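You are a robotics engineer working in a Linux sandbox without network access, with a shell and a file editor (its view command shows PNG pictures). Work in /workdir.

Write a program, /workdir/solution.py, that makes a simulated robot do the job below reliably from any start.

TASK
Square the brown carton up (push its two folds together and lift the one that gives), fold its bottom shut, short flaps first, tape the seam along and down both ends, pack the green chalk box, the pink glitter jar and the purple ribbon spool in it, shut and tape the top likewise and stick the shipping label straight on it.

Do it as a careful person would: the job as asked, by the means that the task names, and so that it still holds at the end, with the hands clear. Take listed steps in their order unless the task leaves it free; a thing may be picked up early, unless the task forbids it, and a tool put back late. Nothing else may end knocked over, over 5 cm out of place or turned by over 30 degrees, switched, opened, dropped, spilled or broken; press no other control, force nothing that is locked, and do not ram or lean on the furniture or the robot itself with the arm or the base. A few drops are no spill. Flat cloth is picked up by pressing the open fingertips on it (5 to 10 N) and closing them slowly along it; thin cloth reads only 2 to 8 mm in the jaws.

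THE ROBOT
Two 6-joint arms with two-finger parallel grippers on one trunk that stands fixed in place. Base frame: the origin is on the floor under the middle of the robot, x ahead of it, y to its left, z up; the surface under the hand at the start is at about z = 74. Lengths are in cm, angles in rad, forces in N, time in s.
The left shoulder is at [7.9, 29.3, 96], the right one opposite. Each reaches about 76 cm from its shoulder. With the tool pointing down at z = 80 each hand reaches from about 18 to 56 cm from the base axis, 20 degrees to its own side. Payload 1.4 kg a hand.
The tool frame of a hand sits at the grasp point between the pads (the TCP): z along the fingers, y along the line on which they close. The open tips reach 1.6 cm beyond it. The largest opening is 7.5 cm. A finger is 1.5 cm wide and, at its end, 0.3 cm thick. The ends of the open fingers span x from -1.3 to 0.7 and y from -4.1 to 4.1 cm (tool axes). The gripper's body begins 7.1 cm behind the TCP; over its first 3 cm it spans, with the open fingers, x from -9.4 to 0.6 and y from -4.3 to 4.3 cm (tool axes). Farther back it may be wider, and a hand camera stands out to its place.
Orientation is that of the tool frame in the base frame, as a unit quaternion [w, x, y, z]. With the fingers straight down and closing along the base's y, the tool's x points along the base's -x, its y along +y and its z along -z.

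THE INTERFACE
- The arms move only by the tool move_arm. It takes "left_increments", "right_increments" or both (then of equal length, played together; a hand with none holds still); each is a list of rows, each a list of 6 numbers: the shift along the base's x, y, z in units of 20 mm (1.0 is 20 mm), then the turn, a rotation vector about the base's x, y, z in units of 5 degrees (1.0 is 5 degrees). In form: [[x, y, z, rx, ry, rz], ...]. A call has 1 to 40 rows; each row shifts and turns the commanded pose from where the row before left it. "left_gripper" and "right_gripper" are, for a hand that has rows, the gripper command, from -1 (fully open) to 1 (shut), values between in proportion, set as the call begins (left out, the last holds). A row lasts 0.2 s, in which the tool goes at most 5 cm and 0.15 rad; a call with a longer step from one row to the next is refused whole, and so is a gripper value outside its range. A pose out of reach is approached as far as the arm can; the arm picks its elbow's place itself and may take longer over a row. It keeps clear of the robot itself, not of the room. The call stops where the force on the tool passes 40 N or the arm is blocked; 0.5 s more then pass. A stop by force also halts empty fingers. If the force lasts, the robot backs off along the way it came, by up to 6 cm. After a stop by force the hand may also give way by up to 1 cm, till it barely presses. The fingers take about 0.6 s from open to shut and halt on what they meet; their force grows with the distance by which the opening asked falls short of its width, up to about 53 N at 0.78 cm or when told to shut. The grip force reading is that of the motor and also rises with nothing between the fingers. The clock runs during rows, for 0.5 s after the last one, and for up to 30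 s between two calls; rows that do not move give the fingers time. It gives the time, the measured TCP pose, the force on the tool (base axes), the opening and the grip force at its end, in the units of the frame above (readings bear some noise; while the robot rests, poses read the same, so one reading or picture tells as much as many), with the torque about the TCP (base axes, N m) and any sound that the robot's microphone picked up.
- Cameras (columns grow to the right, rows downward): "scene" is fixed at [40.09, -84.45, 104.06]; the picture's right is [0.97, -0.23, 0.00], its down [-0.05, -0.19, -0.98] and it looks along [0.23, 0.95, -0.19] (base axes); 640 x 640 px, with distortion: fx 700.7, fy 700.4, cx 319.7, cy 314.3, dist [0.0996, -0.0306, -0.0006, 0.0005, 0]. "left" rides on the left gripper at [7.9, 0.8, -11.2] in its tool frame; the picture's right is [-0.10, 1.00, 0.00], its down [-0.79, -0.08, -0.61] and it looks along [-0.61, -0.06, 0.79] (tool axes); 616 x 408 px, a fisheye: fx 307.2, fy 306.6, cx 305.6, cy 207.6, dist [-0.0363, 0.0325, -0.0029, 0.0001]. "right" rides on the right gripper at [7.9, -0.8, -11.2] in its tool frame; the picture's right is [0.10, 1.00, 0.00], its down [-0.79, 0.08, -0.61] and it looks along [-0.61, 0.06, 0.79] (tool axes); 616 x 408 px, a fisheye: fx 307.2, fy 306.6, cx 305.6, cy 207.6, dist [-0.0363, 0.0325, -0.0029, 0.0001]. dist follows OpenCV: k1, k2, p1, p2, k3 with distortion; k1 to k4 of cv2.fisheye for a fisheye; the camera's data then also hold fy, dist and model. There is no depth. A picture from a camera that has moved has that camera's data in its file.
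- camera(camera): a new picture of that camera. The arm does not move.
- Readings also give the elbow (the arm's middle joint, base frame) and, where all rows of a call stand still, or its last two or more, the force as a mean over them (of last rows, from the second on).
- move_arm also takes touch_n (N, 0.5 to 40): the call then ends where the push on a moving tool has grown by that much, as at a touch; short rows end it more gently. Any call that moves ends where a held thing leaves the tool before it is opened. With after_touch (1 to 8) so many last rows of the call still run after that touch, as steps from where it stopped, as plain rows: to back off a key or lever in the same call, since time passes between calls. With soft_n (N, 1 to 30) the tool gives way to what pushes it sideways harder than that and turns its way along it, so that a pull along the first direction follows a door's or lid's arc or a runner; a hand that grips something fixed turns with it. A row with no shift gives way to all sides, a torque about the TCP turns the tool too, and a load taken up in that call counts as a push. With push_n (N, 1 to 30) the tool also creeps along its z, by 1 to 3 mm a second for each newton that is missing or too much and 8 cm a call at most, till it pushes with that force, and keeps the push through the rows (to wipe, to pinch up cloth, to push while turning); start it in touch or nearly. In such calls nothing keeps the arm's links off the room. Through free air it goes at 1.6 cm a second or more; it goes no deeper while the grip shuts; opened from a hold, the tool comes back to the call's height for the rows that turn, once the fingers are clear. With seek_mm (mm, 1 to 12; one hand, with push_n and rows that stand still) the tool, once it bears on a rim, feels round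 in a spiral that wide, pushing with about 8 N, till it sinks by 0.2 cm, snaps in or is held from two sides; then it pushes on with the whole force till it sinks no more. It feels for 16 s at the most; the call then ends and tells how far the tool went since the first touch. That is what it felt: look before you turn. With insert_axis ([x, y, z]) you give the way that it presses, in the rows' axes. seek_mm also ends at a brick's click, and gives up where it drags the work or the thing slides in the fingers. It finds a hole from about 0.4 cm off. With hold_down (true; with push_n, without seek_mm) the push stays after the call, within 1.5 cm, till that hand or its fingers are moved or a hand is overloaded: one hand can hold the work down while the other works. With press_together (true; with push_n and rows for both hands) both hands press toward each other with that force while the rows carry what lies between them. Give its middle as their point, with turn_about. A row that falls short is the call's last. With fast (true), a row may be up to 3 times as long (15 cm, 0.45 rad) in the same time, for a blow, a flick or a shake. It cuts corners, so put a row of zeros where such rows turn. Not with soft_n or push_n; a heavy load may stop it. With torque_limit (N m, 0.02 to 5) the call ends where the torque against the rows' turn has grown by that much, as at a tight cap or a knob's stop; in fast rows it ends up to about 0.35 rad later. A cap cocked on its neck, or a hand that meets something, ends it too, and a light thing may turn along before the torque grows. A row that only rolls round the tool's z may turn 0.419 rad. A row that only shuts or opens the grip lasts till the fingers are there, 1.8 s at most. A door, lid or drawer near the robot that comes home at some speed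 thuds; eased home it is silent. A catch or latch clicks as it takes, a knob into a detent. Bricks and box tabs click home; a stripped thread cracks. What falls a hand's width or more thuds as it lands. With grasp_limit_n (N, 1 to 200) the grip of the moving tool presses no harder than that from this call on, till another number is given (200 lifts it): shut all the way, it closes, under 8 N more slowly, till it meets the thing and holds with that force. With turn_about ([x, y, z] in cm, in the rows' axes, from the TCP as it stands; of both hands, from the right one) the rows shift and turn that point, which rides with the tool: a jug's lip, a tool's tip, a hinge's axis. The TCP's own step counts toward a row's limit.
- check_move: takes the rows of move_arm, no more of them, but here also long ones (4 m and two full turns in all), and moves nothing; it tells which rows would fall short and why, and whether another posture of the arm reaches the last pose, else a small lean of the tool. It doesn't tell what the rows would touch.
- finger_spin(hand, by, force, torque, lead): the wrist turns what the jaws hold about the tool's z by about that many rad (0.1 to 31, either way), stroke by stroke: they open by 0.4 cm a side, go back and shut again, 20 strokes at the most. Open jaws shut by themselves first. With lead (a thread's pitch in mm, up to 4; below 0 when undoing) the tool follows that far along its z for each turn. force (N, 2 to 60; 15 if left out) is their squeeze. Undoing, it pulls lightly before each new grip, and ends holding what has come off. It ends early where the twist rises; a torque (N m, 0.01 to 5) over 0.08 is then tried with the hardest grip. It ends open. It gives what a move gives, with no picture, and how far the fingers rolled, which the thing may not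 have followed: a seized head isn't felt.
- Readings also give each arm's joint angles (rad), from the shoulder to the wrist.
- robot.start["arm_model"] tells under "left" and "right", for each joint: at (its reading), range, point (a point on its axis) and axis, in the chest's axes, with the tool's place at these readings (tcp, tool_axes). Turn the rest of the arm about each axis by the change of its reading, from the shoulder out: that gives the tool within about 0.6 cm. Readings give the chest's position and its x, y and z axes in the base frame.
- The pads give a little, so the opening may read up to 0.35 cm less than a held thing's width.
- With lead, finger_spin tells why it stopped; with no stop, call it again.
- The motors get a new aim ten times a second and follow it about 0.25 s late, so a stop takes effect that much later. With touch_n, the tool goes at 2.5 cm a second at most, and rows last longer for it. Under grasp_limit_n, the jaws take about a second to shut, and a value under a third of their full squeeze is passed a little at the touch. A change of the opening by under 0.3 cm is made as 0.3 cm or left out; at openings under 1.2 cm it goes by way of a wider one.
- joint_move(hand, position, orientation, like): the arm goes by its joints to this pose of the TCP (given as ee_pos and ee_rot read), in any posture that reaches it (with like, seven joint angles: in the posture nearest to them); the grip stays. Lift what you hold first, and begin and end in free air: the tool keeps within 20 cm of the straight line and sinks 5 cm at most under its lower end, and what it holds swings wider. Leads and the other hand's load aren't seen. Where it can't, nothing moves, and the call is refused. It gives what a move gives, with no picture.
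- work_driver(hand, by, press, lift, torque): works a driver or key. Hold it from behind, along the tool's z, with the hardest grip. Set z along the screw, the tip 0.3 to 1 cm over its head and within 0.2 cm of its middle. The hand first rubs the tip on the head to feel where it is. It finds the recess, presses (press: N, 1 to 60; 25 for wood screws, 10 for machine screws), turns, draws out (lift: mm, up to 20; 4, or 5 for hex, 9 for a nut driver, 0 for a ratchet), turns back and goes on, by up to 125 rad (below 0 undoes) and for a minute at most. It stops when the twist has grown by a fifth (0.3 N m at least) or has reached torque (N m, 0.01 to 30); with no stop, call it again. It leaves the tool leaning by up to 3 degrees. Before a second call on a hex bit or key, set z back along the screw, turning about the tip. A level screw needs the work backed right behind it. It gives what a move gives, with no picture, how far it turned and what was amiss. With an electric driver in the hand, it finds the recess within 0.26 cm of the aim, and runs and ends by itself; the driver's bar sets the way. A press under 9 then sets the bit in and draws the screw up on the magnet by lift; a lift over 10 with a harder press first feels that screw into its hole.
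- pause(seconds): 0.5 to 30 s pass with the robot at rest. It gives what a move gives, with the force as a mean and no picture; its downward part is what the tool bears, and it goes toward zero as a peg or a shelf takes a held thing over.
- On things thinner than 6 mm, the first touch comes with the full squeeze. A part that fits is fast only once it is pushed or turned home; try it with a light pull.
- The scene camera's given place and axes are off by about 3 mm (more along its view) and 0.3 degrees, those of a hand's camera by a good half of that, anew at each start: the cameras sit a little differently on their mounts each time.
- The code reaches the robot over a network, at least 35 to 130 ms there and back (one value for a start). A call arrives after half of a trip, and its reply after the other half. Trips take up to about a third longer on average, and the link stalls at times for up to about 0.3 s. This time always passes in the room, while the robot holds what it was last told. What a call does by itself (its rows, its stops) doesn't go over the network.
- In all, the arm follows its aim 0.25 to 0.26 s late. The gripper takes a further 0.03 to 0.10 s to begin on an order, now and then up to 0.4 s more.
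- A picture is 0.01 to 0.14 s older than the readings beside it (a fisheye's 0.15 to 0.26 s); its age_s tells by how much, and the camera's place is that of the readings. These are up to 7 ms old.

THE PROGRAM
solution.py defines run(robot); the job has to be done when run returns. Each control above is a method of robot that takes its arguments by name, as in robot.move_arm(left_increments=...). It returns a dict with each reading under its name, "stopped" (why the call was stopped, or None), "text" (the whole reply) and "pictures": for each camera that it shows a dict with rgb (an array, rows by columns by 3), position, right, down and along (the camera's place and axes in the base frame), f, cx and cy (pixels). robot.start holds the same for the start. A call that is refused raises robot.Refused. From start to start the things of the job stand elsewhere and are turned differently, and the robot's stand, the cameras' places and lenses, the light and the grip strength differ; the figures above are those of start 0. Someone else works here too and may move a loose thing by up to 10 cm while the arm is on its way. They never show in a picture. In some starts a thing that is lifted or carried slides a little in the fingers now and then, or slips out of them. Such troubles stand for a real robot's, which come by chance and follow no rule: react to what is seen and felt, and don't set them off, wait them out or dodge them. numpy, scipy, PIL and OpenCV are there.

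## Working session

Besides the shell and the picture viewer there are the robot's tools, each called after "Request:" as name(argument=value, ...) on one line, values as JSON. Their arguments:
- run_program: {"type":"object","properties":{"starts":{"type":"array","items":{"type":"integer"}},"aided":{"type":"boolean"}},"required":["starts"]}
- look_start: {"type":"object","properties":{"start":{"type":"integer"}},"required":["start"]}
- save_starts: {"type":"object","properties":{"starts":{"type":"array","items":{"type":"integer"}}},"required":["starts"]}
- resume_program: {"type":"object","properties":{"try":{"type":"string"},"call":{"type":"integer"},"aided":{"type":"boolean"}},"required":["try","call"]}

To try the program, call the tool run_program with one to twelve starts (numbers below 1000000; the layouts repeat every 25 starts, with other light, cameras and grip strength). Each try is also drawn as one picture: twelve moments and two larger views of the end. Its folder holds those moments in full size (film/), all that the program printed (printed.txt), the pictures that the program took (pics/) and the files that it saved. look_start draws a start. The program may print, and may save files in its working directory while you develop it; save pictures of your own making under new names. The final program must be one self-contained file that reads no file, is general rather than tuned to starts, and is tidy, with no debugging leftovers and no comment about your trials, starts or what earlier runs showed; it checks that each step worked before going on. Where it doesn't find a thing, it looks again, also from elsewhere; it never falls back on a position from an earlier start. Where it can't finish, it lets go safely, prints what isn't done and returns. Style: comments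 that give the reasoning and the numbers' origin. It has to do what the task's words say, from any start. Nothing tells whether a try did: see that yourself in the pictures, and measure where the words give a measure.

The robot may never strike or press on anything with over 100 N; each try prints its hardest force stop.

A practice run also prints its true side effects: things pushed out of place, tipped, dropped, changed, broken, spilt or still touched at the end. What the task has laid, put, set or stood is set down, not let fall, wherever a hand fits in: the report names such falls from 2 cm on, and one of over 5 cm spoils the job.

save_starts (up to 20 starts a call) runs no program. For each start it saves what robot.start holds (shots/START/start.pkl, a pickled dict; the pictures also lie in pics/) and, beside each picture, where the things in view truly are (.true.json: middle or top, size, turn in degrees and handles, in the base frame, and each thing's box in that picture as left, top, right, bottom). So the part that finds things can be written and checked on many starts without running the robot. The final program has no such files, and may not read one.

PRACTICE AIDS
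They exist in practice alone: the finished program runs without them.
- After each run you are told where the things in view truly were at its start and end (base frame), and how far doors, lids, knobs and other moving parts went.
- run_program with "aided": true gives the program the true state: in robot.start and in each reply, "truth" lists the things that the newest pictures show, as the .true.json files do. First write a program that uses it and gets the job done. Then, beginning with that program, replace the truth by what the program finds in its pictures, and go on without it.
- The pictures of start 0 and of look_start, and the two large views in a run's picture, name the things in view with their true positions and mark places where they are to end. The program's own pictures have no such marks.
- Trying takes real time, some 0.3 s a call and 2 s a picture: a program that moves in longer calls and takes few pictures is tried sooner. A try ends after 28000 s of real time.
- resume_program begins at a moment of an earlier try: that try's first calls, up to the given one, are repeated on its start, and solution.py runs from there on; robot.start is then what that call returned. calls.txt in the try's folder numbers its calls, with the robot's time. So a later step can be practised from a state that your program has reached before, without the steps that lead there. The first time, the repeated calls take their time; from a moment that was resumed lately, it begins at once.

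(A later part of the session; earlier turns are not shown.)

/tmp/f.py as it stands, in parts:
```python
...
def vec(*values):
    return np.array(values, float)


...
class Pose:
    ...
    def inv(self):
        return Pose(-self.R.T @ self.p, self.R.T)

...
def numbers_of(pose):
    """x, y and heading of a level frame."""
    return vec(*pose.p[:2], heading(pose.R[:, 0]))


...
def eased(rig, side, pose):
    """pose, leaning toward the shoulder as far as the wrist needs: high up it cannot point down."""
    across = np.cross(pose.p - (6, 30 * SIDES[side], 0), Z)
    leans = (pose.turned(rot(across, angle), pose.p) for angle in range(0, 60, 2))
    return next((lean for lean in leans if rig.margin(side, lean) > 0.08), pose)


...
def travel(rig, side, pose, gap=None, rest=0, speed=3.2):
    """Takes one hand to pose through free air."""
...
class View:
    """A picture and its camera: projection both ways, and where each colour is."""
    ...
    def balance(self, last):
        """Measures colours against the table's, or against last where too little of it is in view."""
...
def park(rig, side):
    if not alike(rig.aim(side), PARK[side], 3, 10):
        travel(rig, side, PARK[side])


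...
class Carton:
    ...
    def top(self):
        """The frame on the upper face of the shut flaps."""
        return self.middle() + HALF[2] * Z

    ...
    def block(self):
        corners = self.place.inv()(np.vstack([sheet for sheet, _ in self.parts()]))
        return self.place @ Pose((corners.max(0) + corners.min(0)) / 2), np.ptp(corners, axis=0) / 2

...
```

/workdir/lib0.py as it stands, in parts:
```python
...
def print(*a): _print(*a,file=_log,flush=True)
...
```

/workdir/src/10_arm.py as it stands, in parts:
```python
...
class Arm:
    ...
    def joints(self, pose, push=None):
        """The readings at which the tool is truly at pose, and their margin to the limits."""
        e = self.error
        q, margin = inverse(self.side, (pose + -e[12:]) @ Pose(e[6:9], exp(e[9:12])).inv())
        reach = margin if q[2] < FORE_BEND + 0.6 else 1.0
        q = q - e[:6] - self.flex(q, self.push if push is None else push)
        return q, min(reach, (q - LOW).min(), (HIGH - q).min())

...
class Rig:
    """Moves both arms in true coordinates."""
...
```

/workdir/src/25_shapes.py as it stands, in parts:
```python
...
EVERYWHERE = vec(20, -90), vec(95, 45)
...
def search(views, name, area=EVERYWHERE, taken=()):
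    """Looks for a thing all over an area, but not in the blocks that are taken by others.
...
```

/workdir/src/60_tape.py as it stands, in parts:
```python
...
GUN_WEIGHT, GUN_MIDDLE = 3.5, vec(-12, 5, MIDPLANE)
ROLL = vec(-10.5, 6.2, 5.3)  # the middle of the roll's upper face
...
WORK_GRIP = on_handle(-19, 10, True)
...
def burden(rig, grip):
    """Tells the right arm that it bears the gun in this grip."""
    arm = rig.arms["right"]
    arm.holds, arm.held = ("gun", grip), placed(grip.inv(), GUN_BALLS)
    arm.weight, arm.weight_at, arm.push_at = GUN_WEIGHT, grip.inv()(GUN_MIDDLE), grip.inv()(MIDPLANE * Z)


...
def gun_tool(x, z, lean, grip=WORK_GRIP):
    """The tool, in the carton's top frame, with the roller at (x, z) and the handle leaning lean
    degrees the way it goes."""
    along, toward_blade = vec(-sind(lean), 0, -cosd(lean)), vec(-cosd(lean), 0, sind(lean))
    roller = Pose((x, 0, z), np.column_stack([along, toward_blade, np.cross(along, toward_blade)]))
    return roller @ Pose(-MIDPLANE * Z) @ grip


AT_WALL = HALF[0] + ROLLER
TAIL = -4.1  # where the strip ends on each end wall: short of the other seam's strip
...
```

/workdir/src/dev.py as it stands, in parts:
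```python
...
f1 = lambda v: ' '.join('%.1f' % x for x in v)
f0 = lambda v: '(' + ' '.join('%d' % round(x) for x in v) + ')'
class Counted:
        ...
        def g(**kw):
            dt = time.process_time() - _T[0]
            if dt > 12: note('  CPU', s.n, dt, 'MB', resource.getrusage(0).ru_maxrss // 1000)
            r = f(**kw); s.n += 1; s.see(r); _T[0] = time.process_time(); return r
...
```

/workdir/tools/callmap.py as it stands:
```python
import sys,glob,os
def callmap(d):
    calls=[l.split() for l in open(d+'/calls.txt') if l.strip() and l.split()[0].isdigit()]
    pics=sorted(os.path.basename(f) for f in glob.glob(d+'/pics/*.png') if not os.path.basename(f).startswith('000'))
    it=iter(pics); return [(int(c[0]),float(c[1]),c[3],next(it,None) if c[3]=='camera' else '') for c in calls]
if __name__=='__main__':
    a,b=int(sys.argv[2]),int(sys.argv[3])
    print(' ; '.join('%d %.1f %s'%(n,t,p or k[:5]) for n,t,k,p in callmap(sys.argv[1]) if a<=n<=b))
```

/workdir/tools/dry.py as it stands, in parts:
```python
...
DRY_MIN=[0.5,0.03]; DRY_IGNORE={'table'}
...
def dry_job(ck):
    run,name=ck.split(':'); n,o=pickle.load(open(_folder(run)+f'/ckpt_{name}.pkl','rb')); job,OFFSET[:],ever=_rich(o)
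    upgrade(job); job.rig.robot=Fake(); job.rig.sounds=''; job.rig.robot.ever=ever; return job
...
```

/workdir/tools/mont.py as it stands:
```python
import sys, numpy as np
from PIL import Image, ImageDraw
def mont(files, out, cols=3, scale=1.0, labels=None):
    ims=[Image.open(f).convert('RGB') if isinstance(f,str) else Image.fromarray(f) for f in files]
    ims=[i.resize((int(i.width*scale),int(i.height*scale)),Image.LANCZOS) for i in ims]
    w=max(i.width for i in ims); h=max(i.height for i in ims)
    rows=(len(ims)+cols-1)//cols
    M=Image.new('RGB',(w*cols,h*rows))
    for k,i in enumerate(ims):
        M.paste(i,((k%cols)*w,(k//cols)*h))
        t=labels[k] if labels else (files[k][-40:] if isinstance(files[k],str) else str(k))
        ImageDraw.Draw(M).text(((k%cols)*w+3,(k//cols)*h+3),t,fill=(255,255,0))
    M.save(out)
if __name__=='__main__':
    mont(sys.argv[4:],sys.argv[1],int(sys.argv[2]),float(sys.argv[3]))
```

View /workdir/runs/159_start293/film.png

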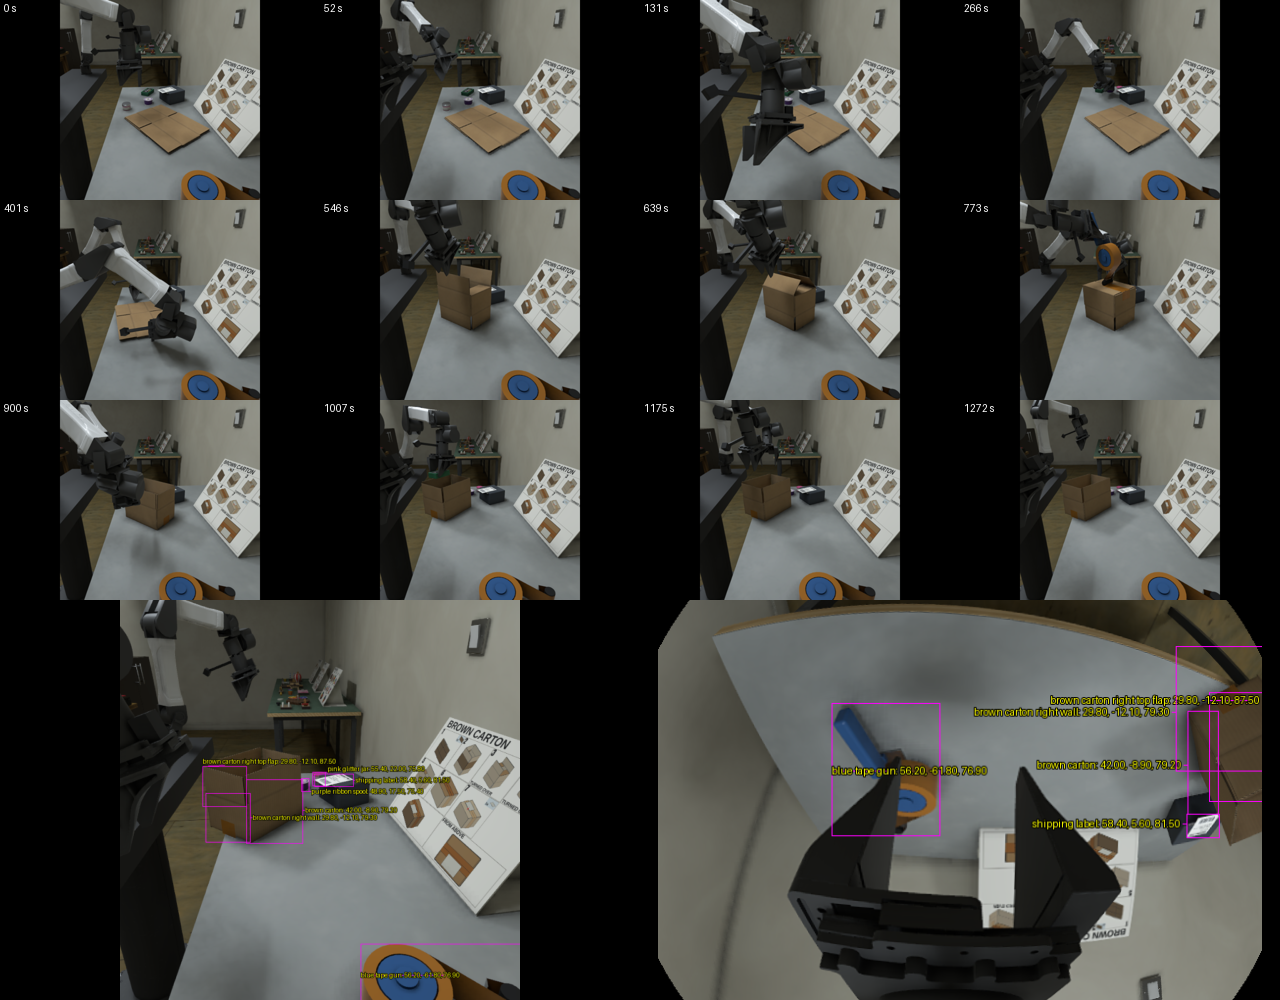

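```bash
cd /workdir && P=runs/159_start293/pics; python3 tools/mont.py view/c.png 3 0.8 $P/475_left.png $P/489_left.png $P/527_left.png $P/529_left.png $P/531_left.png $P/533_left.png; P=runs/159_start290/pics; Q=runs/159_start292/pics;  python3 tools/mont.py view/b.png 4 0.6 $P/374_right.png $P/390_right.png $P/404_right.png $P/417_right.png $P/436_right.png $P/438_right.png $Q/342_right.png $Q/358_right.png $Q/372_right.png $Q/385_right.png $Q/404_right.png $Q/406_right.png
```

```text
(no output)
```

View /workdir/view/c.png

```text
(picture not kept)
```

View /workdir/view/b.png

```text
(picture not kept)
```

```bash
cd /workdir && cat src/28_look.py
```

```text
# ---------------------------------------------------------------- looking for things

PARK = {side: Pose((27, 52 * g, 99), rot(Y, -20) @ DOWN) for side, g in SIDES.items()}
# Till the table has been seen, the arms stay 10 cm above it and short of its far side.
UNKNOWN = {"unseen": (Pose((60, 0, TABLE)), vec(40, 99, 8)), "far side": (Pose((83, 0, TABLE)), vec(20, 99, 28))}
GAZE = unit((-0.34, 0, 0.94))  # a line of sight (tool axes) that passes clear over the fingers


def vantages(rig, side, target, distances, tilts, through=()):
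    """Joint angles, line of sight and tool pose of the ways in which a hand's camera can look at
    target from those distances and angles to the vertical, unhindered but by the blocks in through."""
    blocks = [block for name, block in rig.room.items() if name not in through]
    clear, found = clearances(rig, side), []
    for distance, tilt, bearing in product(distances, tilts, range(0, 360, 30)):
        ray = rot(Z, bearing) @ vec(sind(tilt), 0, -cosd(tilt))
        sight = np.array([(*target - back * ray, 1.0) for back in np.arange(3, distance, 1.5)])
        if all(to_block(sight, *block) > 0 for block in blocks):
            for roll in range(0, 360, 30):
                pose = tip_at(target - distance * ray, rot(ray, roll) @ axes(ray, x=X) @ axes(GAZE, x=X).T, CAMERA)
                q, margin = inverse(side, pose)
                if margin > 0.17 and clear(q).min() > 2:
                    found.append((q, ray, pose))
    return found


def look_from(rig, side, pose):
    travel(rig, side, pose, rest=2)
    rig.arms[side].outlook = rig.aim(side)
    return rig.look(side)


def outlooks(rig, side, target, distances=(24, 32, 42), tilts=(10, 30, 50), through=()):
    """Pictures of target, one after the other, each from the handiest place not yet tried."""
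    options = vantages(rig, side, target, distances, tilts, through)
    while options:
        _, ray, pose = min(options, key=lambda option: np.abs(option[0] - rig.arms[side].read).sum())
        options = [option for option in options if option[1] @ ray < cosd(25)]
        with suppress(NoWay):
            yield look_from(rig, side, pose)


def block_at(name, pose):
    return pose @ BLOCKS[name][0], BLOCKS[name][1]


def plain(name, pose):
    """Round things have no heading."""
    return pose if name in SHAPES else Pose(pose.p)


def parts_of(name):
    return (name, "label") if name == "feeder" else (name,)


def put(rig, name, pose):
    rig.things[name] = pose = plain(name, pose)
    rig.room.update({part: block_at(part, pose) for part in parts_of(name)})


def recognise(rig, views, name, area=EVERYWHERE):
    """Notes a thing's place if the views show it. A true fit agrees in 60 to 80 % of the pixels
    or of the rim (print and glare take the rest), a chance one in under 35 %. A doubtful find
    from afar is looked at from near by."""
    taken = [block for other, block in rig.room.items() if other not in (name, *UNKNOWN)]
    pose, quality = search(views, name, area, taken)
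    note("  sees", name, pose and numbers_of(pose), quality, len(views))  # DEV
    if quality <= 0.4:
        doubtful = area is EVERYWHERE and quality > 0.25
        return doubtful and look_near(rig, name, "left" if pose.p[1] > -15 else "right", pose)
    if name in ("flat carton", "chalk box") and name in rig.things and pose.R[:, 0] @ rig.things[name].R[:, 0] < 0:
        pose = pose @ Pose(R=rot(Z, 180))  # their outlines look the same from both ends
    put(rig, name, pose)
    return True


def look_near(rig, name, side, pose):
    middle, views = pose(CLUES[name][1] if name in CLUES else 2 * Z), []
    for view in islice(outlooks(rig, side, middle, through=(*parts_of(name), *UNKNOWN)), 4):
        views.append(view)
        if len(views) > 1 and recognise(rig, views, name, (middle[:2] - 16, middle[:2] + 16)):
            return True
    return False


def find(rig, name, side):
    """Looks for a thing round its last place, then all over the table."""
    if name not in rig.things or not look_near(rig, name, side, rig.things[name]):
        views = []
        for side, g in SIDES.items():
            park(rig, OTHER[side])
            for x, y in product((40, 60), (5, 30, 55)):
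                views += islice(outlooks(rig, side, vec(x, g * y - 15, TABLE + 3), through=UNKNOWN), 1)
        if not recognise(rig, views, name):
            raise Trouble(f"the {name} is not to be found")
    return rig.things[name]


def park(rig, side):
    if not alike(rig.aim(side), PARK[side], 3, 10):
        travel(rig, side, PARK[side])


def spotted(rig, side, name):
    """A thing's exact place, if the hand's camera shows it about where it is on record."""
    before, view = rig.things[name], rig.look(side)
    if name in SHAPES:
        now, quality = refine([view], name, [before])
    else:
        now, quality = search([view], name, (before.p[:2] - 5, before.p[:2] + 5))
    note("  hover", rig.robot.n, name, now and numbers_of(before.inv() @ now), quality); showerr(rig, name, now)  # DEV
    if quality < 0.35 or not alike(now, before, 1.5, 8):
        return None
    # The flatter the line of sight, the less it tells of a small thing's distance.
    ray = unit(before.p - view.pose.p) * (1, 1, 0) * (name in ITEMS)
    return now + (before.p - now.p) @ ray * ray


def close_in(rig, side, name, choose, gap, hover=6.0):
    """Takes the open fingers down round a thing, in the grip (in its frame) that choose(its pose)
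    gives, and returns that grip. Someone may move it meanwhile, so the hand looks from above and once
    more when it is down; it does without that only if a search has just found the thing unmoved."""
    def tool(up):
        return eased(rig, side, rig.things[name] @ grip + up * Z)

    unmoved = False
    for _ in range(6):
        grip = choose(rig.things[name])
        travel(rig, side, tool(hover), gap=gap, rest=2)
        now = spotted(rig, side, name)
        if now or unmoved:
            put(rig, name, now or rig.things[name])
            rig.go(side, tool(2.5))
            rig.settle(side)
            rig.go(side, tool(0), speed=0.6, rest=2)
            if rig.lag(side)[2] < 0.7 and (spotted(rig, side, name) or unmoved):
                return grip
            rise(rig, side, hover, speed=1.2)
        before = rig.things[name]
        unmoved = alike(find(rig, name, side), before, 1.5, 6)
    raise Trouble(f"the {name} does not stay in its place")
```

```bash
cd /workdir && grep -n "^def search" -A62 src/25_shapes.py src/22_fit.py | cut -d- -f3- ; cat > /tmp/h.py <<'E'
exec(open('/workdir/tools/dev.py').read())
def load(f):
    pic=json.load(open(f+'.json')); pic['rgb']=cv2.imread(f+'.png')[...,::-1].copy(); v=View(pic); v.balance(None); return v
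P='/workdir/runs/159_start293/pics/'
V=[load(P+n+'_left') for n in ('527','529','531','533')]
for name in ('glitter jar','ribbon spool'):
    for k in (2,3,4):
        p,q=search(V[:k],name,(vec(39,6),vec(71,38)),[]); print(name,k,p and numbers_of(p),round(q,2))
for d,ns in (('290',('374','390','404','417','438')),('292',('340','358','372','385','406'))):
    for n in ns:
        v=load(f'/workdir/runs/159_start{d}/pics/{n}_right'); p,q=search([v],'gun',EVERYWHERE,[])
        if p: print(d,n,numbers_of(p),'roll',p(ROLL)[:2],'r %.1f'%np.linalg.norm(p(ROLL)[:2]-(6,-30)),round(q,2))
E
python3 /tmp/h.py; python3 tools/callmap.py runs/159_start293 20 175 | tr ';' '\n' | grep png | tr '\n' ';' | sed 's/\.png//g'
```

```text
src/25_shapes.py:65:def search_round(views, name, area, taken):
    """The jar is nearly as grey as the table, so both round things are found by the rim of their
    top. The spool's has a purple ring (log B/G over 0.1), the jar's no colour at all; a ring
    printed on the leaflet is lighter and yellower than that."""
    radius = ITEMS[name][0] / 2
    for place, share in rims(views, radius, TABLE + ITEMS[name][2], area):
        top = place + np.vstack([circle(part * radius, 0) for part in (0.2, 0.5, 0.72, 0.8, 0.88)])
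        looks = [[view.sample(channel, top) for channel in (view.light, *view.chroma.transpose(2, 0, 1))]
                 for view in views if view.sample(1.0 - view.hidden, top).mean() > 0.6]
        if looks and all(to_block(vec(*place, radius - 0.5)[None], *block) > 0 for block in taken):
            light, purple, colourful = np.median(
                [(np.median(light), np.percentile(blue, 85), np.percentile(np.abs([red, blue]), 85))
                 for light, red, blue in looks], 0)
            grey = purple < 0.05 and colourful < 0.12 and (light < 1.1 or purple > -0.035)
            if purple > 0.06 if name == "ribbon spool" else grey:
                return flat(*place[:2], 0), share
    return None, 0.0


src/25_shapes.py:84:def search(views, name, area=EVERYWHERE, taken=()):
    """Looks for a thing all over an area, but not in the blocks that are taken by others.
    Returns its pose and how well it fits there."""
    if name not in SHAPES:
        return search_round(views, name, area, taken)
    colour, middle, size, headings = CLUES[name]

    def about(place):
        return refine(views, name, [flat(*place[:2], yaw) @ Pose(vec(-1, -1, 0) * middle) for yaw in headings])

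    def with_handle(pose, quality):
        """The roll alone fits at any heading, so the handle has to be seen, too."""
        handle = agreement(patches_of(views, pose(middle), 25), posed(pose, SHAPES[name][2:]))
        return pose, min(quality, 0.3 + handle)

    found = [about(place) for place in blots(views, colour, TABLE + middle[2], size, area)]
    if name == "gun":  # its thin handle is hit for sure only once the roll's place is known
        found = [with_handle(*guess) for guess in found + [about(pose(middle)) for pose, _ in found]]
    return max(found, key=lambda found: found[1], default=(None, 0.0))


src/25_shapes.py:105:def search_table(views, carton):
    """The frame in the middle of the table top: where a rectangle of its size covers most grey.
    Walls and floor may be grey, too, so it also has to lie under the carton."""
    grid, found = table_grid(vec(0, -130), vec(130, 90), 1.0), []
    for yaw in range(-6, 7):
        turned = grid @ rot(Z, yaw).T
        cover = uniform_filter(colour_map(views, "table", turned), (2 * TABLE_HALF).astype(int) - 1, mode="constant")
        cover[(np.abs(turned - carton.p)[..., :2] > TABLE_HALF - 5).any(axis=2)] = -1
        found.append((cover.max(), *turned[np.unravel_index(cover.argmax(), cover.shape)][:2], yaw))
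    return flat(*max(found)[1:])
glitter jar 2 [48.5  6.7  0. ] 0.25
glitter jar 3 [62.5 37.7  0. ] 0.25
glitter jar 4 [56. 17.  0.] 0.24
ribbon spool 2 [56.6 21.4  0. ] 0.59
ribbon spool 3 [50.3 16.4  0. ] 0.53
ribbon spool 4 [56.8 21.5  0. ] 0.49
290 374 [ 75.7 -67.1  70.9] roll [ 66.4 -75. ] r 75.3 0.74
290 390 [ 72.5 -64.1  81.7] roll [ 64.9 -73.6] r 73.3 0.73
290 404 [ 71.6 -62.5  83. ] roll [ 64.1 -72.1] r 71.8 0.73
290 417 [ 69.8 -61.3  81.5] roll [ 62.1 -70.8] r 69.3 0.7
290 438 [ 46.4 -35.6  91.8] roll [ 40.5 -46.2] r 38.2 0.77
292 340 [ 72.9 -62.1  85. ] roll [ 65.8 -72. ] r 73.0 0.58
292 358 [ 71.5 -58.6  88.9] roll [ 65.1 -68.9] r 70.8 0.65
292 372 [ 69.  -56.8  90.2] roll [ 62.8 -67.4] r 68.0 0.7
292 385 [ 63.3 -51.8  90.1] roll [ 57.1 -62.4] r 60.5 0.73
292 406 [ 46.1 -35.1  92. ] roll [ 40.3 -45.8] r 37.8 0.81
 21 35.2 025_right ; 24 45.0 029_left ; 26 47.6 031_left ; 28 51.7 034_left ; 30 54.0 036_left ; 32 57.1 039_left ; 34 64.2 042_left ; 36 66.5 044_left ; 38 69.2 046_left ; 40 77.9 050_scene ; 42 85.0 053_right ; 44 88.5 055_right ; 46 91.0 058_right ; 48 94.0 060_right ; 51 103.5 064_left ; 53 106.0 067_left ; 55 109.3 069_left ; 57 113.7 072_left ; 59 116.1 074_left ; 61 119.1 076_left ; 64 125.5 080_right ; 66 128.3 082_right ; 68 130.9 085_right ; 70 135.7 087_right ; 72 138.9 090_right ; 74 141.8 092_right ; 77 176.1 096_left ; 83 182.6 103_left ; 90 223.0 112_left ; 96 229.6 118_left ; 106 250.2 129_left ; 112 256.7 136_left ; 124 282.1 150_left ; 126 284.8 152_right ; 127 285.0 153_scene ; 131 298.2 157_scene ; 139 314.5 166_left ; 141 317.0 168_right ; 142 317.2 169_scene ; 147 334.4 175_scene ; 155 346.8 183_left ; 157 349.7 185_right ; 158 349.9 186_scene ; 163 372.1 192_scene ; 171 383.8 200_left ; 173 386.8 202_right ; 174 386.9 203_scene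 ;
```

```bash
cd /workdir && sed -n '139,330p' src/60_tape.py | grep -v "# DEV"; cat tools/dry.py | head -50
```

```text
AT_WALL = HALF[0] + ROLLER
TAIL = -4.1  # where the strip ends on each end wall: short of the other seam's strip
# The left hand on the far flap, low beside the gun's way and rolled so that its camera passes over the feeder.
# The first of these bends the wrist least; the others stretch the arm ever less.
BRACES = [tip_at(vec(6, -5.6, 0), aslant(bearing, 64) @ rot(Z, -55), EDGE) for bearing in range(-51, -35, 3)]


def tape_seam(rig, carton):
    """Rolls one strip up the right end, along the seam and down the left end, where the blade cuts
    it. The left hand holds the flaps down, then the carton against the roller's push. Once the tape
    sticks the strip is finished come what may, as breaking off would tear it."""
    top, arm = carton.top(), rig.arms["right"]

    def roll(x, z, lean, ahead, down, rest=0):
        # The left hand takes up most of the push, as far as its soft wrist allows; the table takes the rest.
        held = vec(0, 0, rig.arms["left"].push[2]) - 0.6 * max(ahead, -5.8) * top.R[:, 0]
        rig.play({"right": rig.line("right", top @ gun_tool(x, z, lean, grip), speed=0.5, spin=0.05),
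                  "left": [rig.aim("left")]},
                 pushes={"right": top.R @ vec(ahead, 0, -down), "left": held}, rest=rest)
        at = top.inv()(rig.where("right")(arm.push_at))
        return at

    def lay(x, z, lean, ahead, down, rest=0):
        """The tape sticks only under some 3 N, and then it is heard to rip off the roll; else press harder."""
        rig.sounds = ""
        for harder in (1, 1.2, 1.4):
            at = roll(x, z, lean, harder * ahead, harder * down, rest)
            if "snap" in rig.sounds:
                raise Trouble("the tape has torn")
            if "rip" in rig.sounds:
                break
            rest = 2
        return at

    travel(rig, "right", top @ gun_tool(-15, TAIL, -10), speed=2.2, rest=2)
    grip = measure_grip(rig)
    hold_shut(rig, carton)
    roll(-AT_WALL - 0.9, TAIL, -10, 0, 0)
    rig.settle("right", point=arm.push_at)
    roll(-AT_WALL, TAIL, -10, 0, 0)
    lay(-AT_WALL, TAIL, -10, 5, 0, rest=2)
    if "rip" not in rig.sounds:
        raise Trouble("the tape does not catch on the end wall")
    x, _, z = lay(-AT_WALL, -1.4, -10, 5, 0)
    # Over the edge the roller springs forward, 1.2 cm for each newton; it goes on from where it has got to.
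    for z in np.arange(max(z + 0.4, -0.8), 3, 0.4):
        if x > -9.0:  # the long flaps begin 0.7 cm short of the wall
            break
        x = roll(-AT_WALL + max(0, z - 0.4), z, -10, 2.8, 0)[0]
    arm.aim, arm.push = top @ gun_tool(x, ROLLER, -10, grip), -5 * Z
    lay(x + 0.4, ROLLER, -10, 0.3, 5.5, rest=2)  # the tape tears if it is drawn over 4 cm without sticking
    lay(max(-4, x + 2), ROLLER, -10, 0.3, 5.5)
    carton.flaps[:] = 90
    rig.play({"left": [rig.aim("left")] * 2}, pushes={"left": NO_PUSH})
    rig.go("left", rig.aim("left") + (3 * Z + 2 * top.R[:, 0]), speed=1)
    # A nearly straight arm reads forces that are not there, and is stopped for them.
    brace = max((top @ pose for pose in BRACES), key=lambda pose: min(0.3, rig.margin("left", pose)))
    rig.go("left", brace + 3 * Z, brace + 1.5 * Z, gap=0)
    rig.go("left", brace, speed=0.5)
    rig.play({"left": [brace] * 3}, pushes={"left": -9.5 * Z})
    lay(2, ROLLER, 20, 0.3, 5.5)
    z = lay(8.5, ROLLER, 55, 0.3, 5.5)[2]
    for x in np.arange(9.2, 14.5, 0.5):
        if z < 0:
            break
        z = roll(x, ROLLER, 55, 0.3, 4.5)[2]
    roll(AT_WALL, -1.5, 55, -3, 0.5)
    roll(AT_WALL, -1.6, 55, -5, 0)
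    lay(AT_WALL, TAIL, 55, -5, 0)
    # Raising the handle by some 20 degrees brings the blade onto the tape.
    for lean in (27, 18, 10):
        roll(AT_WALL, TAIL, lean, -3.5, 0)
        if "snap" in rig.sounds:
            break
    roll(AT_WALL, TAIL, lean, 0, 0)
    roll(AT_WALL + 3, TAIL, 27, 0, 0)
    rig.go("right", top @ gun_tool(AT_WALL + 4, 3, 27, grip), speed=1)
    rig.play({"left": [rig.aim("left")] * 2}, pushes={"left": NO_PUSH})
    rig.shift("left", 5 * Z)
    rig.room["carton"] = carton.block()


def shows(views, face, spots, beside):
    """The share of the spots on a face of the carton (a frame, z outward) that look unlike the bare card
    beside each in any view, as glare may hide that in one. None if most of them are out of sight."""
    points = face(np.stack([spots, *beside]))
    seen, unlike = np.zeros((2, len(spots)), bool)
    for view in views:
        if unit(view.pose.p - face.p) @ face.R[:, 2] > 0.45:  # seen more aslant, the tape's sheen hides its colour
            clear, *looks = (view.sample(channel, points.reshape(-1, 3)).reshape(points.shape[:2])
                             for channel in (1.0 - view.hidden, np.log(view.light), *view.chroma.transpose(2, 0, 1)))
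            looks, clear = np.stack(looks, 2), clear.min(0) > 0.9
            seen |= clear
            # Sheen may make the tape as light and as blue as card, but it stays redder (by 0.1 in log R/G).
            # So weighted, tape and label differ from card by 0.25 and more, card from card by under 0.15.
            unlike |= clear & (np.linalg.norm((looks[0] - looks[1:]) * (1, 2.5, 1), axis=2).min(0) > 0.16)
    return unlike[seen].mean() if seen.mean() > 0.6 else None


def check_tape(views, carton):
    """The strip must lie on both flaps all along, and run 3 cm down the ends, as far as these are in view."""
    top = carton.top()
    faces = [(top, np.arange(-9, 9.1, 1))]
    faces += [(top @ Pose(g * HALF[0] * X, rot(Y, 90 * g)), g * vec(2.4, 2.8, 3.2)) for g in (1, -1)]
    for face, xs in faces:
        spots = np.array([(x, y, 0) for x in xs for y in (-0.8, 0.8)])
        share = shows(views, face, spots, [spots * (1, 0, 0) + y * Y for y in (-5, 5)])
        if share is not None and share < 0.6:
            raise Trouble("the tape does not cover the seam and both ends")
exec(open('/workdir/tools/dev.py').read())
class Fake:
    n=0; truth={}; ever={}
    def pause(s,**k): return {}
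def _dry_send(self,told,gaps=None,**o):
    for s in told:
        a=self.arms[s]; a.read=a.joints(a.aim)[0]
        if gaps and gaps.get(s) is not None: self.reply[s+'_finger_gap']=max(gaps[s],GRIPGAP.get(s,0))
    self.robot.n+=1; ROWS[0]+=len(told[s])
GRIPGAP={}; ROWS=[0]
Rig.send=_dry_send
def _dry_play(self,paths,gaps=None,*a,**o):
    out=''
    for s,P in paths.items():
        m=min(self.arms[s].joints(p)[1] for p in P); d=clearances(self,s,(gaps or {}).get(s))
        D=np.min([d(inverse(s,p)[0]) for p in P[::2]+P[-1:]],0); names=['ahead','arm']+list({**FIXED,**self.room})
        bad=[f'{n}={v:.1f}' for n,v in zip(names,D) if v<DRY_MIN[0] and n not in DRY_IGNORE]
        if m<DRY_MIN[1] or bad: out+=f' {s[0]} m={m:.2f} '+' '.join(bad)
        F=np.asarray((o.get('pushes') or (a and a[0]) or {}).get(s,self.arms[s].push),float); q=inverse(s,P[-1])[0]; e=(self.arms[s].load(q,F)/STIFFNESS)[:4]
        if np.abs(e).max()>0.105: out+=f' {s[0]} e={np.round(e,2).tolist()}'
    if out:
        import inspect; f=[x for x in inspect.stack()[1:7] if x.function not in('go','shift','grip','travel','_dry_play','rise')][0]
        print(f'  dry#{self.robot.n} {f.function}:{f.lineno}',out)
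    return _play(self,paths,gaps,*a,**o)
DRY_MIN=[0.5,0.03]; DRY_IGNORE={'table'}
Rig.play=_dry_play
def _folder(run): return sorted(glob.glob(f'/workdir/runs/{run}*'),key=len)[0]
def dry_job(ck):
    run,name=ck.split(':'); n,o=pickle.load(open(_folder(run)+f'/ckpt_{name}.pkl','rb')); job,OFFSET[:],ever=_rich(o)
    upgrade(job); job.rig.robot=Fake(); job.rig.sounds=''; job.rig.robot.ever=ever; return job
def old_rig(ck):
    run,name=ck.split(':'); n,o=pickle.load(open(_folder(run)+f'/ckpt_{name}.pkl','rb')); rig,S=_rich(o)
    rig.robot=Fake(); rig.things={}; rig.scene_error=Pose()
    for a in rig.arms.values(): a.holds=None
    return rig
def st(*a,**k): pass
note0=note
def note(*a):
    if not (a and (isinstance(a[0],dict) or str(a[0]).startswith("#"))): note0(*a)
true_box=lambda rig: Pose()
showerr=showpivots=showbox=checkpoint=dump_views=showgun=showitem=showlabel=showflat=angles_=compare=st
def surveyed(k,run='066'):
    rig=old_rig(f'{run}_start{k}:raw'); V,M=load_views(f'/workdir/runs/{run}_start{k}/survey.pkl',rig.arms); f=f'/tmp/cal2_{run}_{k}.pkl'
    if os.path.exists(f):
        errs,poses,c,rig.scene_error=_rich(pickle.load(open(f,'rb')))
        for a,e in zip(rig.arms.values(),errs): a.error=e
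        for v,p in zip(V,poses): v.pose=p
        put(rig,'flat carton',c)
    else:
        assert calibrated(rig,M['carton'],V); pickle.dump(_plain(([a.error for a in rig.arms.values()],[v.pose for v in V],rig.things['flat carton'],rig.scene_error)),open(f,'wb'))
```

```bash
cd /workdir && grep -n "def tape" -A32 src/90_main.py | cut -d- -f2- | grep -v "# DEV"; sed -n 150,160p src/15_room.py; ls -d runs/*_start*/ckpt_5.pkl | awk -F'[_/]' '{s=$3; sub("start","",s); if (s%25==17||s%25==15||s%25==24) print}' | tail -6; sed -n '/^STEPS/,/^$/p' src/90_main.py
```

```text
110:    def tape(self):
        rig, carton = self.rig, self.carton
        if not self.new_strip:  # else the gun has only slipped out on its way back
            self.fold()  # a failed try may have bent a flap back
            park(rig, "left")
            move_gun(rig, self.stage)
            take_gun(rig, lambda gun: WORK_GRIP)
            tape_seam(rig, carton)
            self.new_strip = True
            lay_gun(rig, self.stage)
        views = see_carton(rig, carton)
        self.new_strip = False
        if carton.flaps[2:].min() < 70:
            raise Trouble("the tape does not hold the flaps")
        check_tape(views, carton)
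        carton.flaps[:], carton.taped = 90, True

    def turn_over(self):
        rig, carton = self.rig, self.carton
        halfway = self.works[0] @ Pose(-3 * Y)  # it lies 3 cm beyond the work place, so as to end there
        move_gun(rig, self.stage)  # if it has fallen, it may be in the way
        for _ in range(6):
            if carton.sealed and not carton.lying:
                return
            if carton.lying and not alike(carton.place, halfway, 5, 15):  # both hands cannot get at it there
                self.lift_or_slide(halfway)
            else:
                if not carton.lying:
                    self.align()
                quarter_turn(rig, carton, self.works[0] if carton.lying else halfway)
                see_carton(rig, carton)
        raise Trouble("the carton does not turn over")
            if "would meet" not in str(why):
                raise
            reached = np.argmin([np.abs(inverse(side, step)[0] - rig.arms[side].read).max() for step in path])
            rig.play({side: path[:max(1, reached)][::-1]})
    raise NoWay("an arm would meet the robot")


def back_off(rig):
    """Ends all pushing and takes the hands out of touch; what they carry stays held."""
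    def stepped(side, pose):
        with suppress(Halted):
runs/109_start167/ckpt_5.pkl
runs/109_start174/ckpt_5.pkl
runs/127_start167/ckpt_5.pkl
runs/143_start240/ckpt_5.pkl
runs/143_start242/ckpt_5.pkl
runs/144_start249/ckpt_5.pkl
STEPS = [("find the things", Job.look_round), ("make room", Job.make_room), ("square the carton", Job.square),
         ("stand it up", Job.stand), ("fold its bottom", Job.fold), ("tape its bottom", Job.tape),
         ("turn it over", Job.turn_over), ("pack it", Job.pack), ("fold its top", Job.fold), ("tape its top", Job.tape),
         ("stick the label on", Job.label), ("put the gun back", Job.tidy)]
```

```bash
cd /workdir && cat > /tmp/h.py <<'E'
exec(open('/workdir/tools/dry.py').read())
DRY_MIN[:]=[-9,-9]
inner=Rig.play
def spy(self,paths,*a,**o):
    if SHOW and 'right' in paths and len(paths['right'])>6:
        G=[p@WORK_GRIP.inv() for p in paths['right']]
        print('   ',len(G),'rows:',' | '.join('%d: %s r%d t%d'%(k,f0(g(GUN_MIDDLE)),np.linalg.norm(g(GUN_MIDDLE)[:2]-(6,-30)),np.degrees(np.arccos(g.R[2,2]))) for k,g in list(enumerate(G,1))[::4]))
    return inner(self,paths,*a,**o)
Rig.play=spy
for ck in ('143_start240:5','143_start242:5','143_start242:9','144_start249:9'):
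    job=dry_job(ck); rig=job.rig; c=job.carton; top=c.top(); SHOW=False
    park(rig,'left'); a=rig.arms['right']; a.aim=job.stage@WORK_GRIP+5*Z; burden(rig,WORK_GRIP); rig.room.pop('gun',None); rig.reply['right_finger_gap']=2.2; a.read=a.joints(a.aim)[0]
    print(ck,'stage',numbers_of(job.stage),'top',f1(top.p)); SHOW=True
    travel(rig,'right',top @ gun_tool(-15, TAIL, -10),speed=2.2)
    a.aim=top @ gun_tool(AT_WALL + 4, 3, 27); a.read=a.joints(a.aim)[0]; c.flaps[:]=90; rig.room['carton']=c.block()
    travel(rig,'right',eased(rig,'right',job.stage@WORK_GRIP+4*Z),speed=2.2)
E
python3 /tmp/h.py
```

```text
143_start240:5 stage [ 59.  -59.9  24. ] top 45.1 -14.3 91.4
    39 rows: 1: (46 -61 84) r50 t2 | 5: (47 -62 92) r52 t11 | 9: (50 -57 97) r51 t23 | 13: (53 -51 100) r51 t36 | 17: (54 -45 102) r50 t49 | 21: (55 -41 104) r50 t62 | 25: (57 -37 106) r51 t73 | 29: (59 -33 109) r53 t83 | 33: (62 -30 110) r55 t90 | 37: (62 -30 102) r55 t90
    60 rows: 1: (33 -2 109) r38 t90 | 5: (34 -2 118) r39 t90 | 9: (35 -4 119) r39 t87 | 13: (39 -6 116) r40 t82 | 17: (42 -9 112) r41 t77 | 21: (45 -12 109) r42 t72 | 25: (47 -16 106) r43 t66 | 29: (49 -20 104) r44 t59 | 33: (51 -25 102) r45 t52 | 37: (52 -31 100) r46 t45 | 41: (53 -37 98) r47 t38 | 45: (53 -44 97) r49 t31 | 49: (51 -52 95) r50 t23 | 53: (48 -60 93) r52 t16 | 57: (47 -61 87) r51 t7
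143_start242:5 stage [ 56. -69.  12.] top 45.3 -14.3 91.4
    45 rows: 1: (43 -67 84) r52 t2 | 5: (44 -68 92) r54 t11 | 9: (44 -68 101) r53 t21 | 13: (45 -65 107) r52 t31 | 17: (49 -58 108) r51 t42 | 21: (51 -51 108) r49 t54 | 25: (52 -45 108) r48 t66 | 29: (54 -40 108) r48 t77 | 33: (56 -36 108) r50 t87 | 37: (58 -32 110) r52 t94 | 41: (60 -29 107) r54 t94 | 45: (61 -29 98) r55 t90
    62 rows: 1: (33 -3 109) r38 t90 | 5: (36 -5 110) r38 t87 | 9: (39 -8 108) r39 t83 | 13: (42 -11 107) r40 t79 | 17: (44 -15 106) r41 t75 | 21: (46 -19 105) r41 t70 | 25: (48 -23 105) r43 t65 | 29: (50 -28 105) r44 t60 | 33: (52 -34 105) r45 t54 | 37: (52 -41 105) r47 t48 | 41: (51 -49 106) r49 t42 | 45: (49 -57 106) r51 t36 | 49: (45 -66 106) r52 t30 | 53: (44 -69 100) r54 t21 | 57: (44 -68 91) r54 t11 | 61: (43 -67 83) r52 t2
143_start242:9 stage [ 56. -69.  12.] top 49.1 -14.8 84.6
    41 rows: 1: (43 -67 84) r52 t2 | 5: (44 -68 92) r54 t11 | 9: (48 -63 96) r53 t24 | 13: (52 -57 98) r53 t37 | 17: (54 -50 99) r52 t51 | 21: (56 -45 100) r52 t65 | 25: (58 -41 100) r53 t77 | 29: (61 -36 102) r55 t87 | 33: (64 -31 104) r58 t95 | 37: (66 -29 99) r59 t93 | 41: (66 -29 91) r59 t90
    59 rows: 1: (37 -3 103) r41 t90 | 5: (38 -2 111) r42 t90 | 9: (37 -3 119) r41 t90 | 13: (40 -5 117) r41 t85 | 17: (43 -8 113) r42 t79 | 21: (46 -12 109) r43 t73 | 25: (48 -16 105) r44 t67 | 29: (50 -20 102) r44 t60 | 33: (51 -24 99) r45 t52 | 37: (53 -30 96) r46 t45 | 41: (53 -36 94) r47 t37 | 45: (53 -42 91) r48 t29 | 49: (52 -49 89) r49 t21 | 53: (50 -56 86) r50 t12 | 57: (46 -63 83) r51 t4
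144_start249:9 stage [ 55.5 -50.8  36. ] top 49.8 -14.7 84.6
    40 rows: 1: (43 -54 84) r44 t2 | 5: (44 -56 92) r45 t14 | 9: (44 -56 100) r45 t25 | 13: (47 -52 103) r46 t38 | 17: (50 -47 103) r47 t52 | 21: (53 -43 103) r48 t66 | 25: (56 -39 102) r50 t79 | 29: (60 -36 103) r54 t90 | 33: (64 -31 105) r57 t97 | 37: (65 -31 97) r58 t93
    49 rows: 1: (39 -2 102) r43 t89 | 5: (39 -2 111) r43 t90 | 9: (41 -4 112) r43 t86 | 13: (44 -9 108) r43 t80 | 17: (46 -14 104) r43 t73 | 21: (48 -19 100) r43 t65 | 25: (49 -24 98) r42 t57 | 29: (49 -30 96) r43 t49 | 33: (49 -36 94) r43 t40 | 37: (48 -43 93) r44 t30 | 41: (47 -50 92) r45 t21 | 45: (44 -56 89) r45 t11 | 49: (43 -54 81) r43 t0
```

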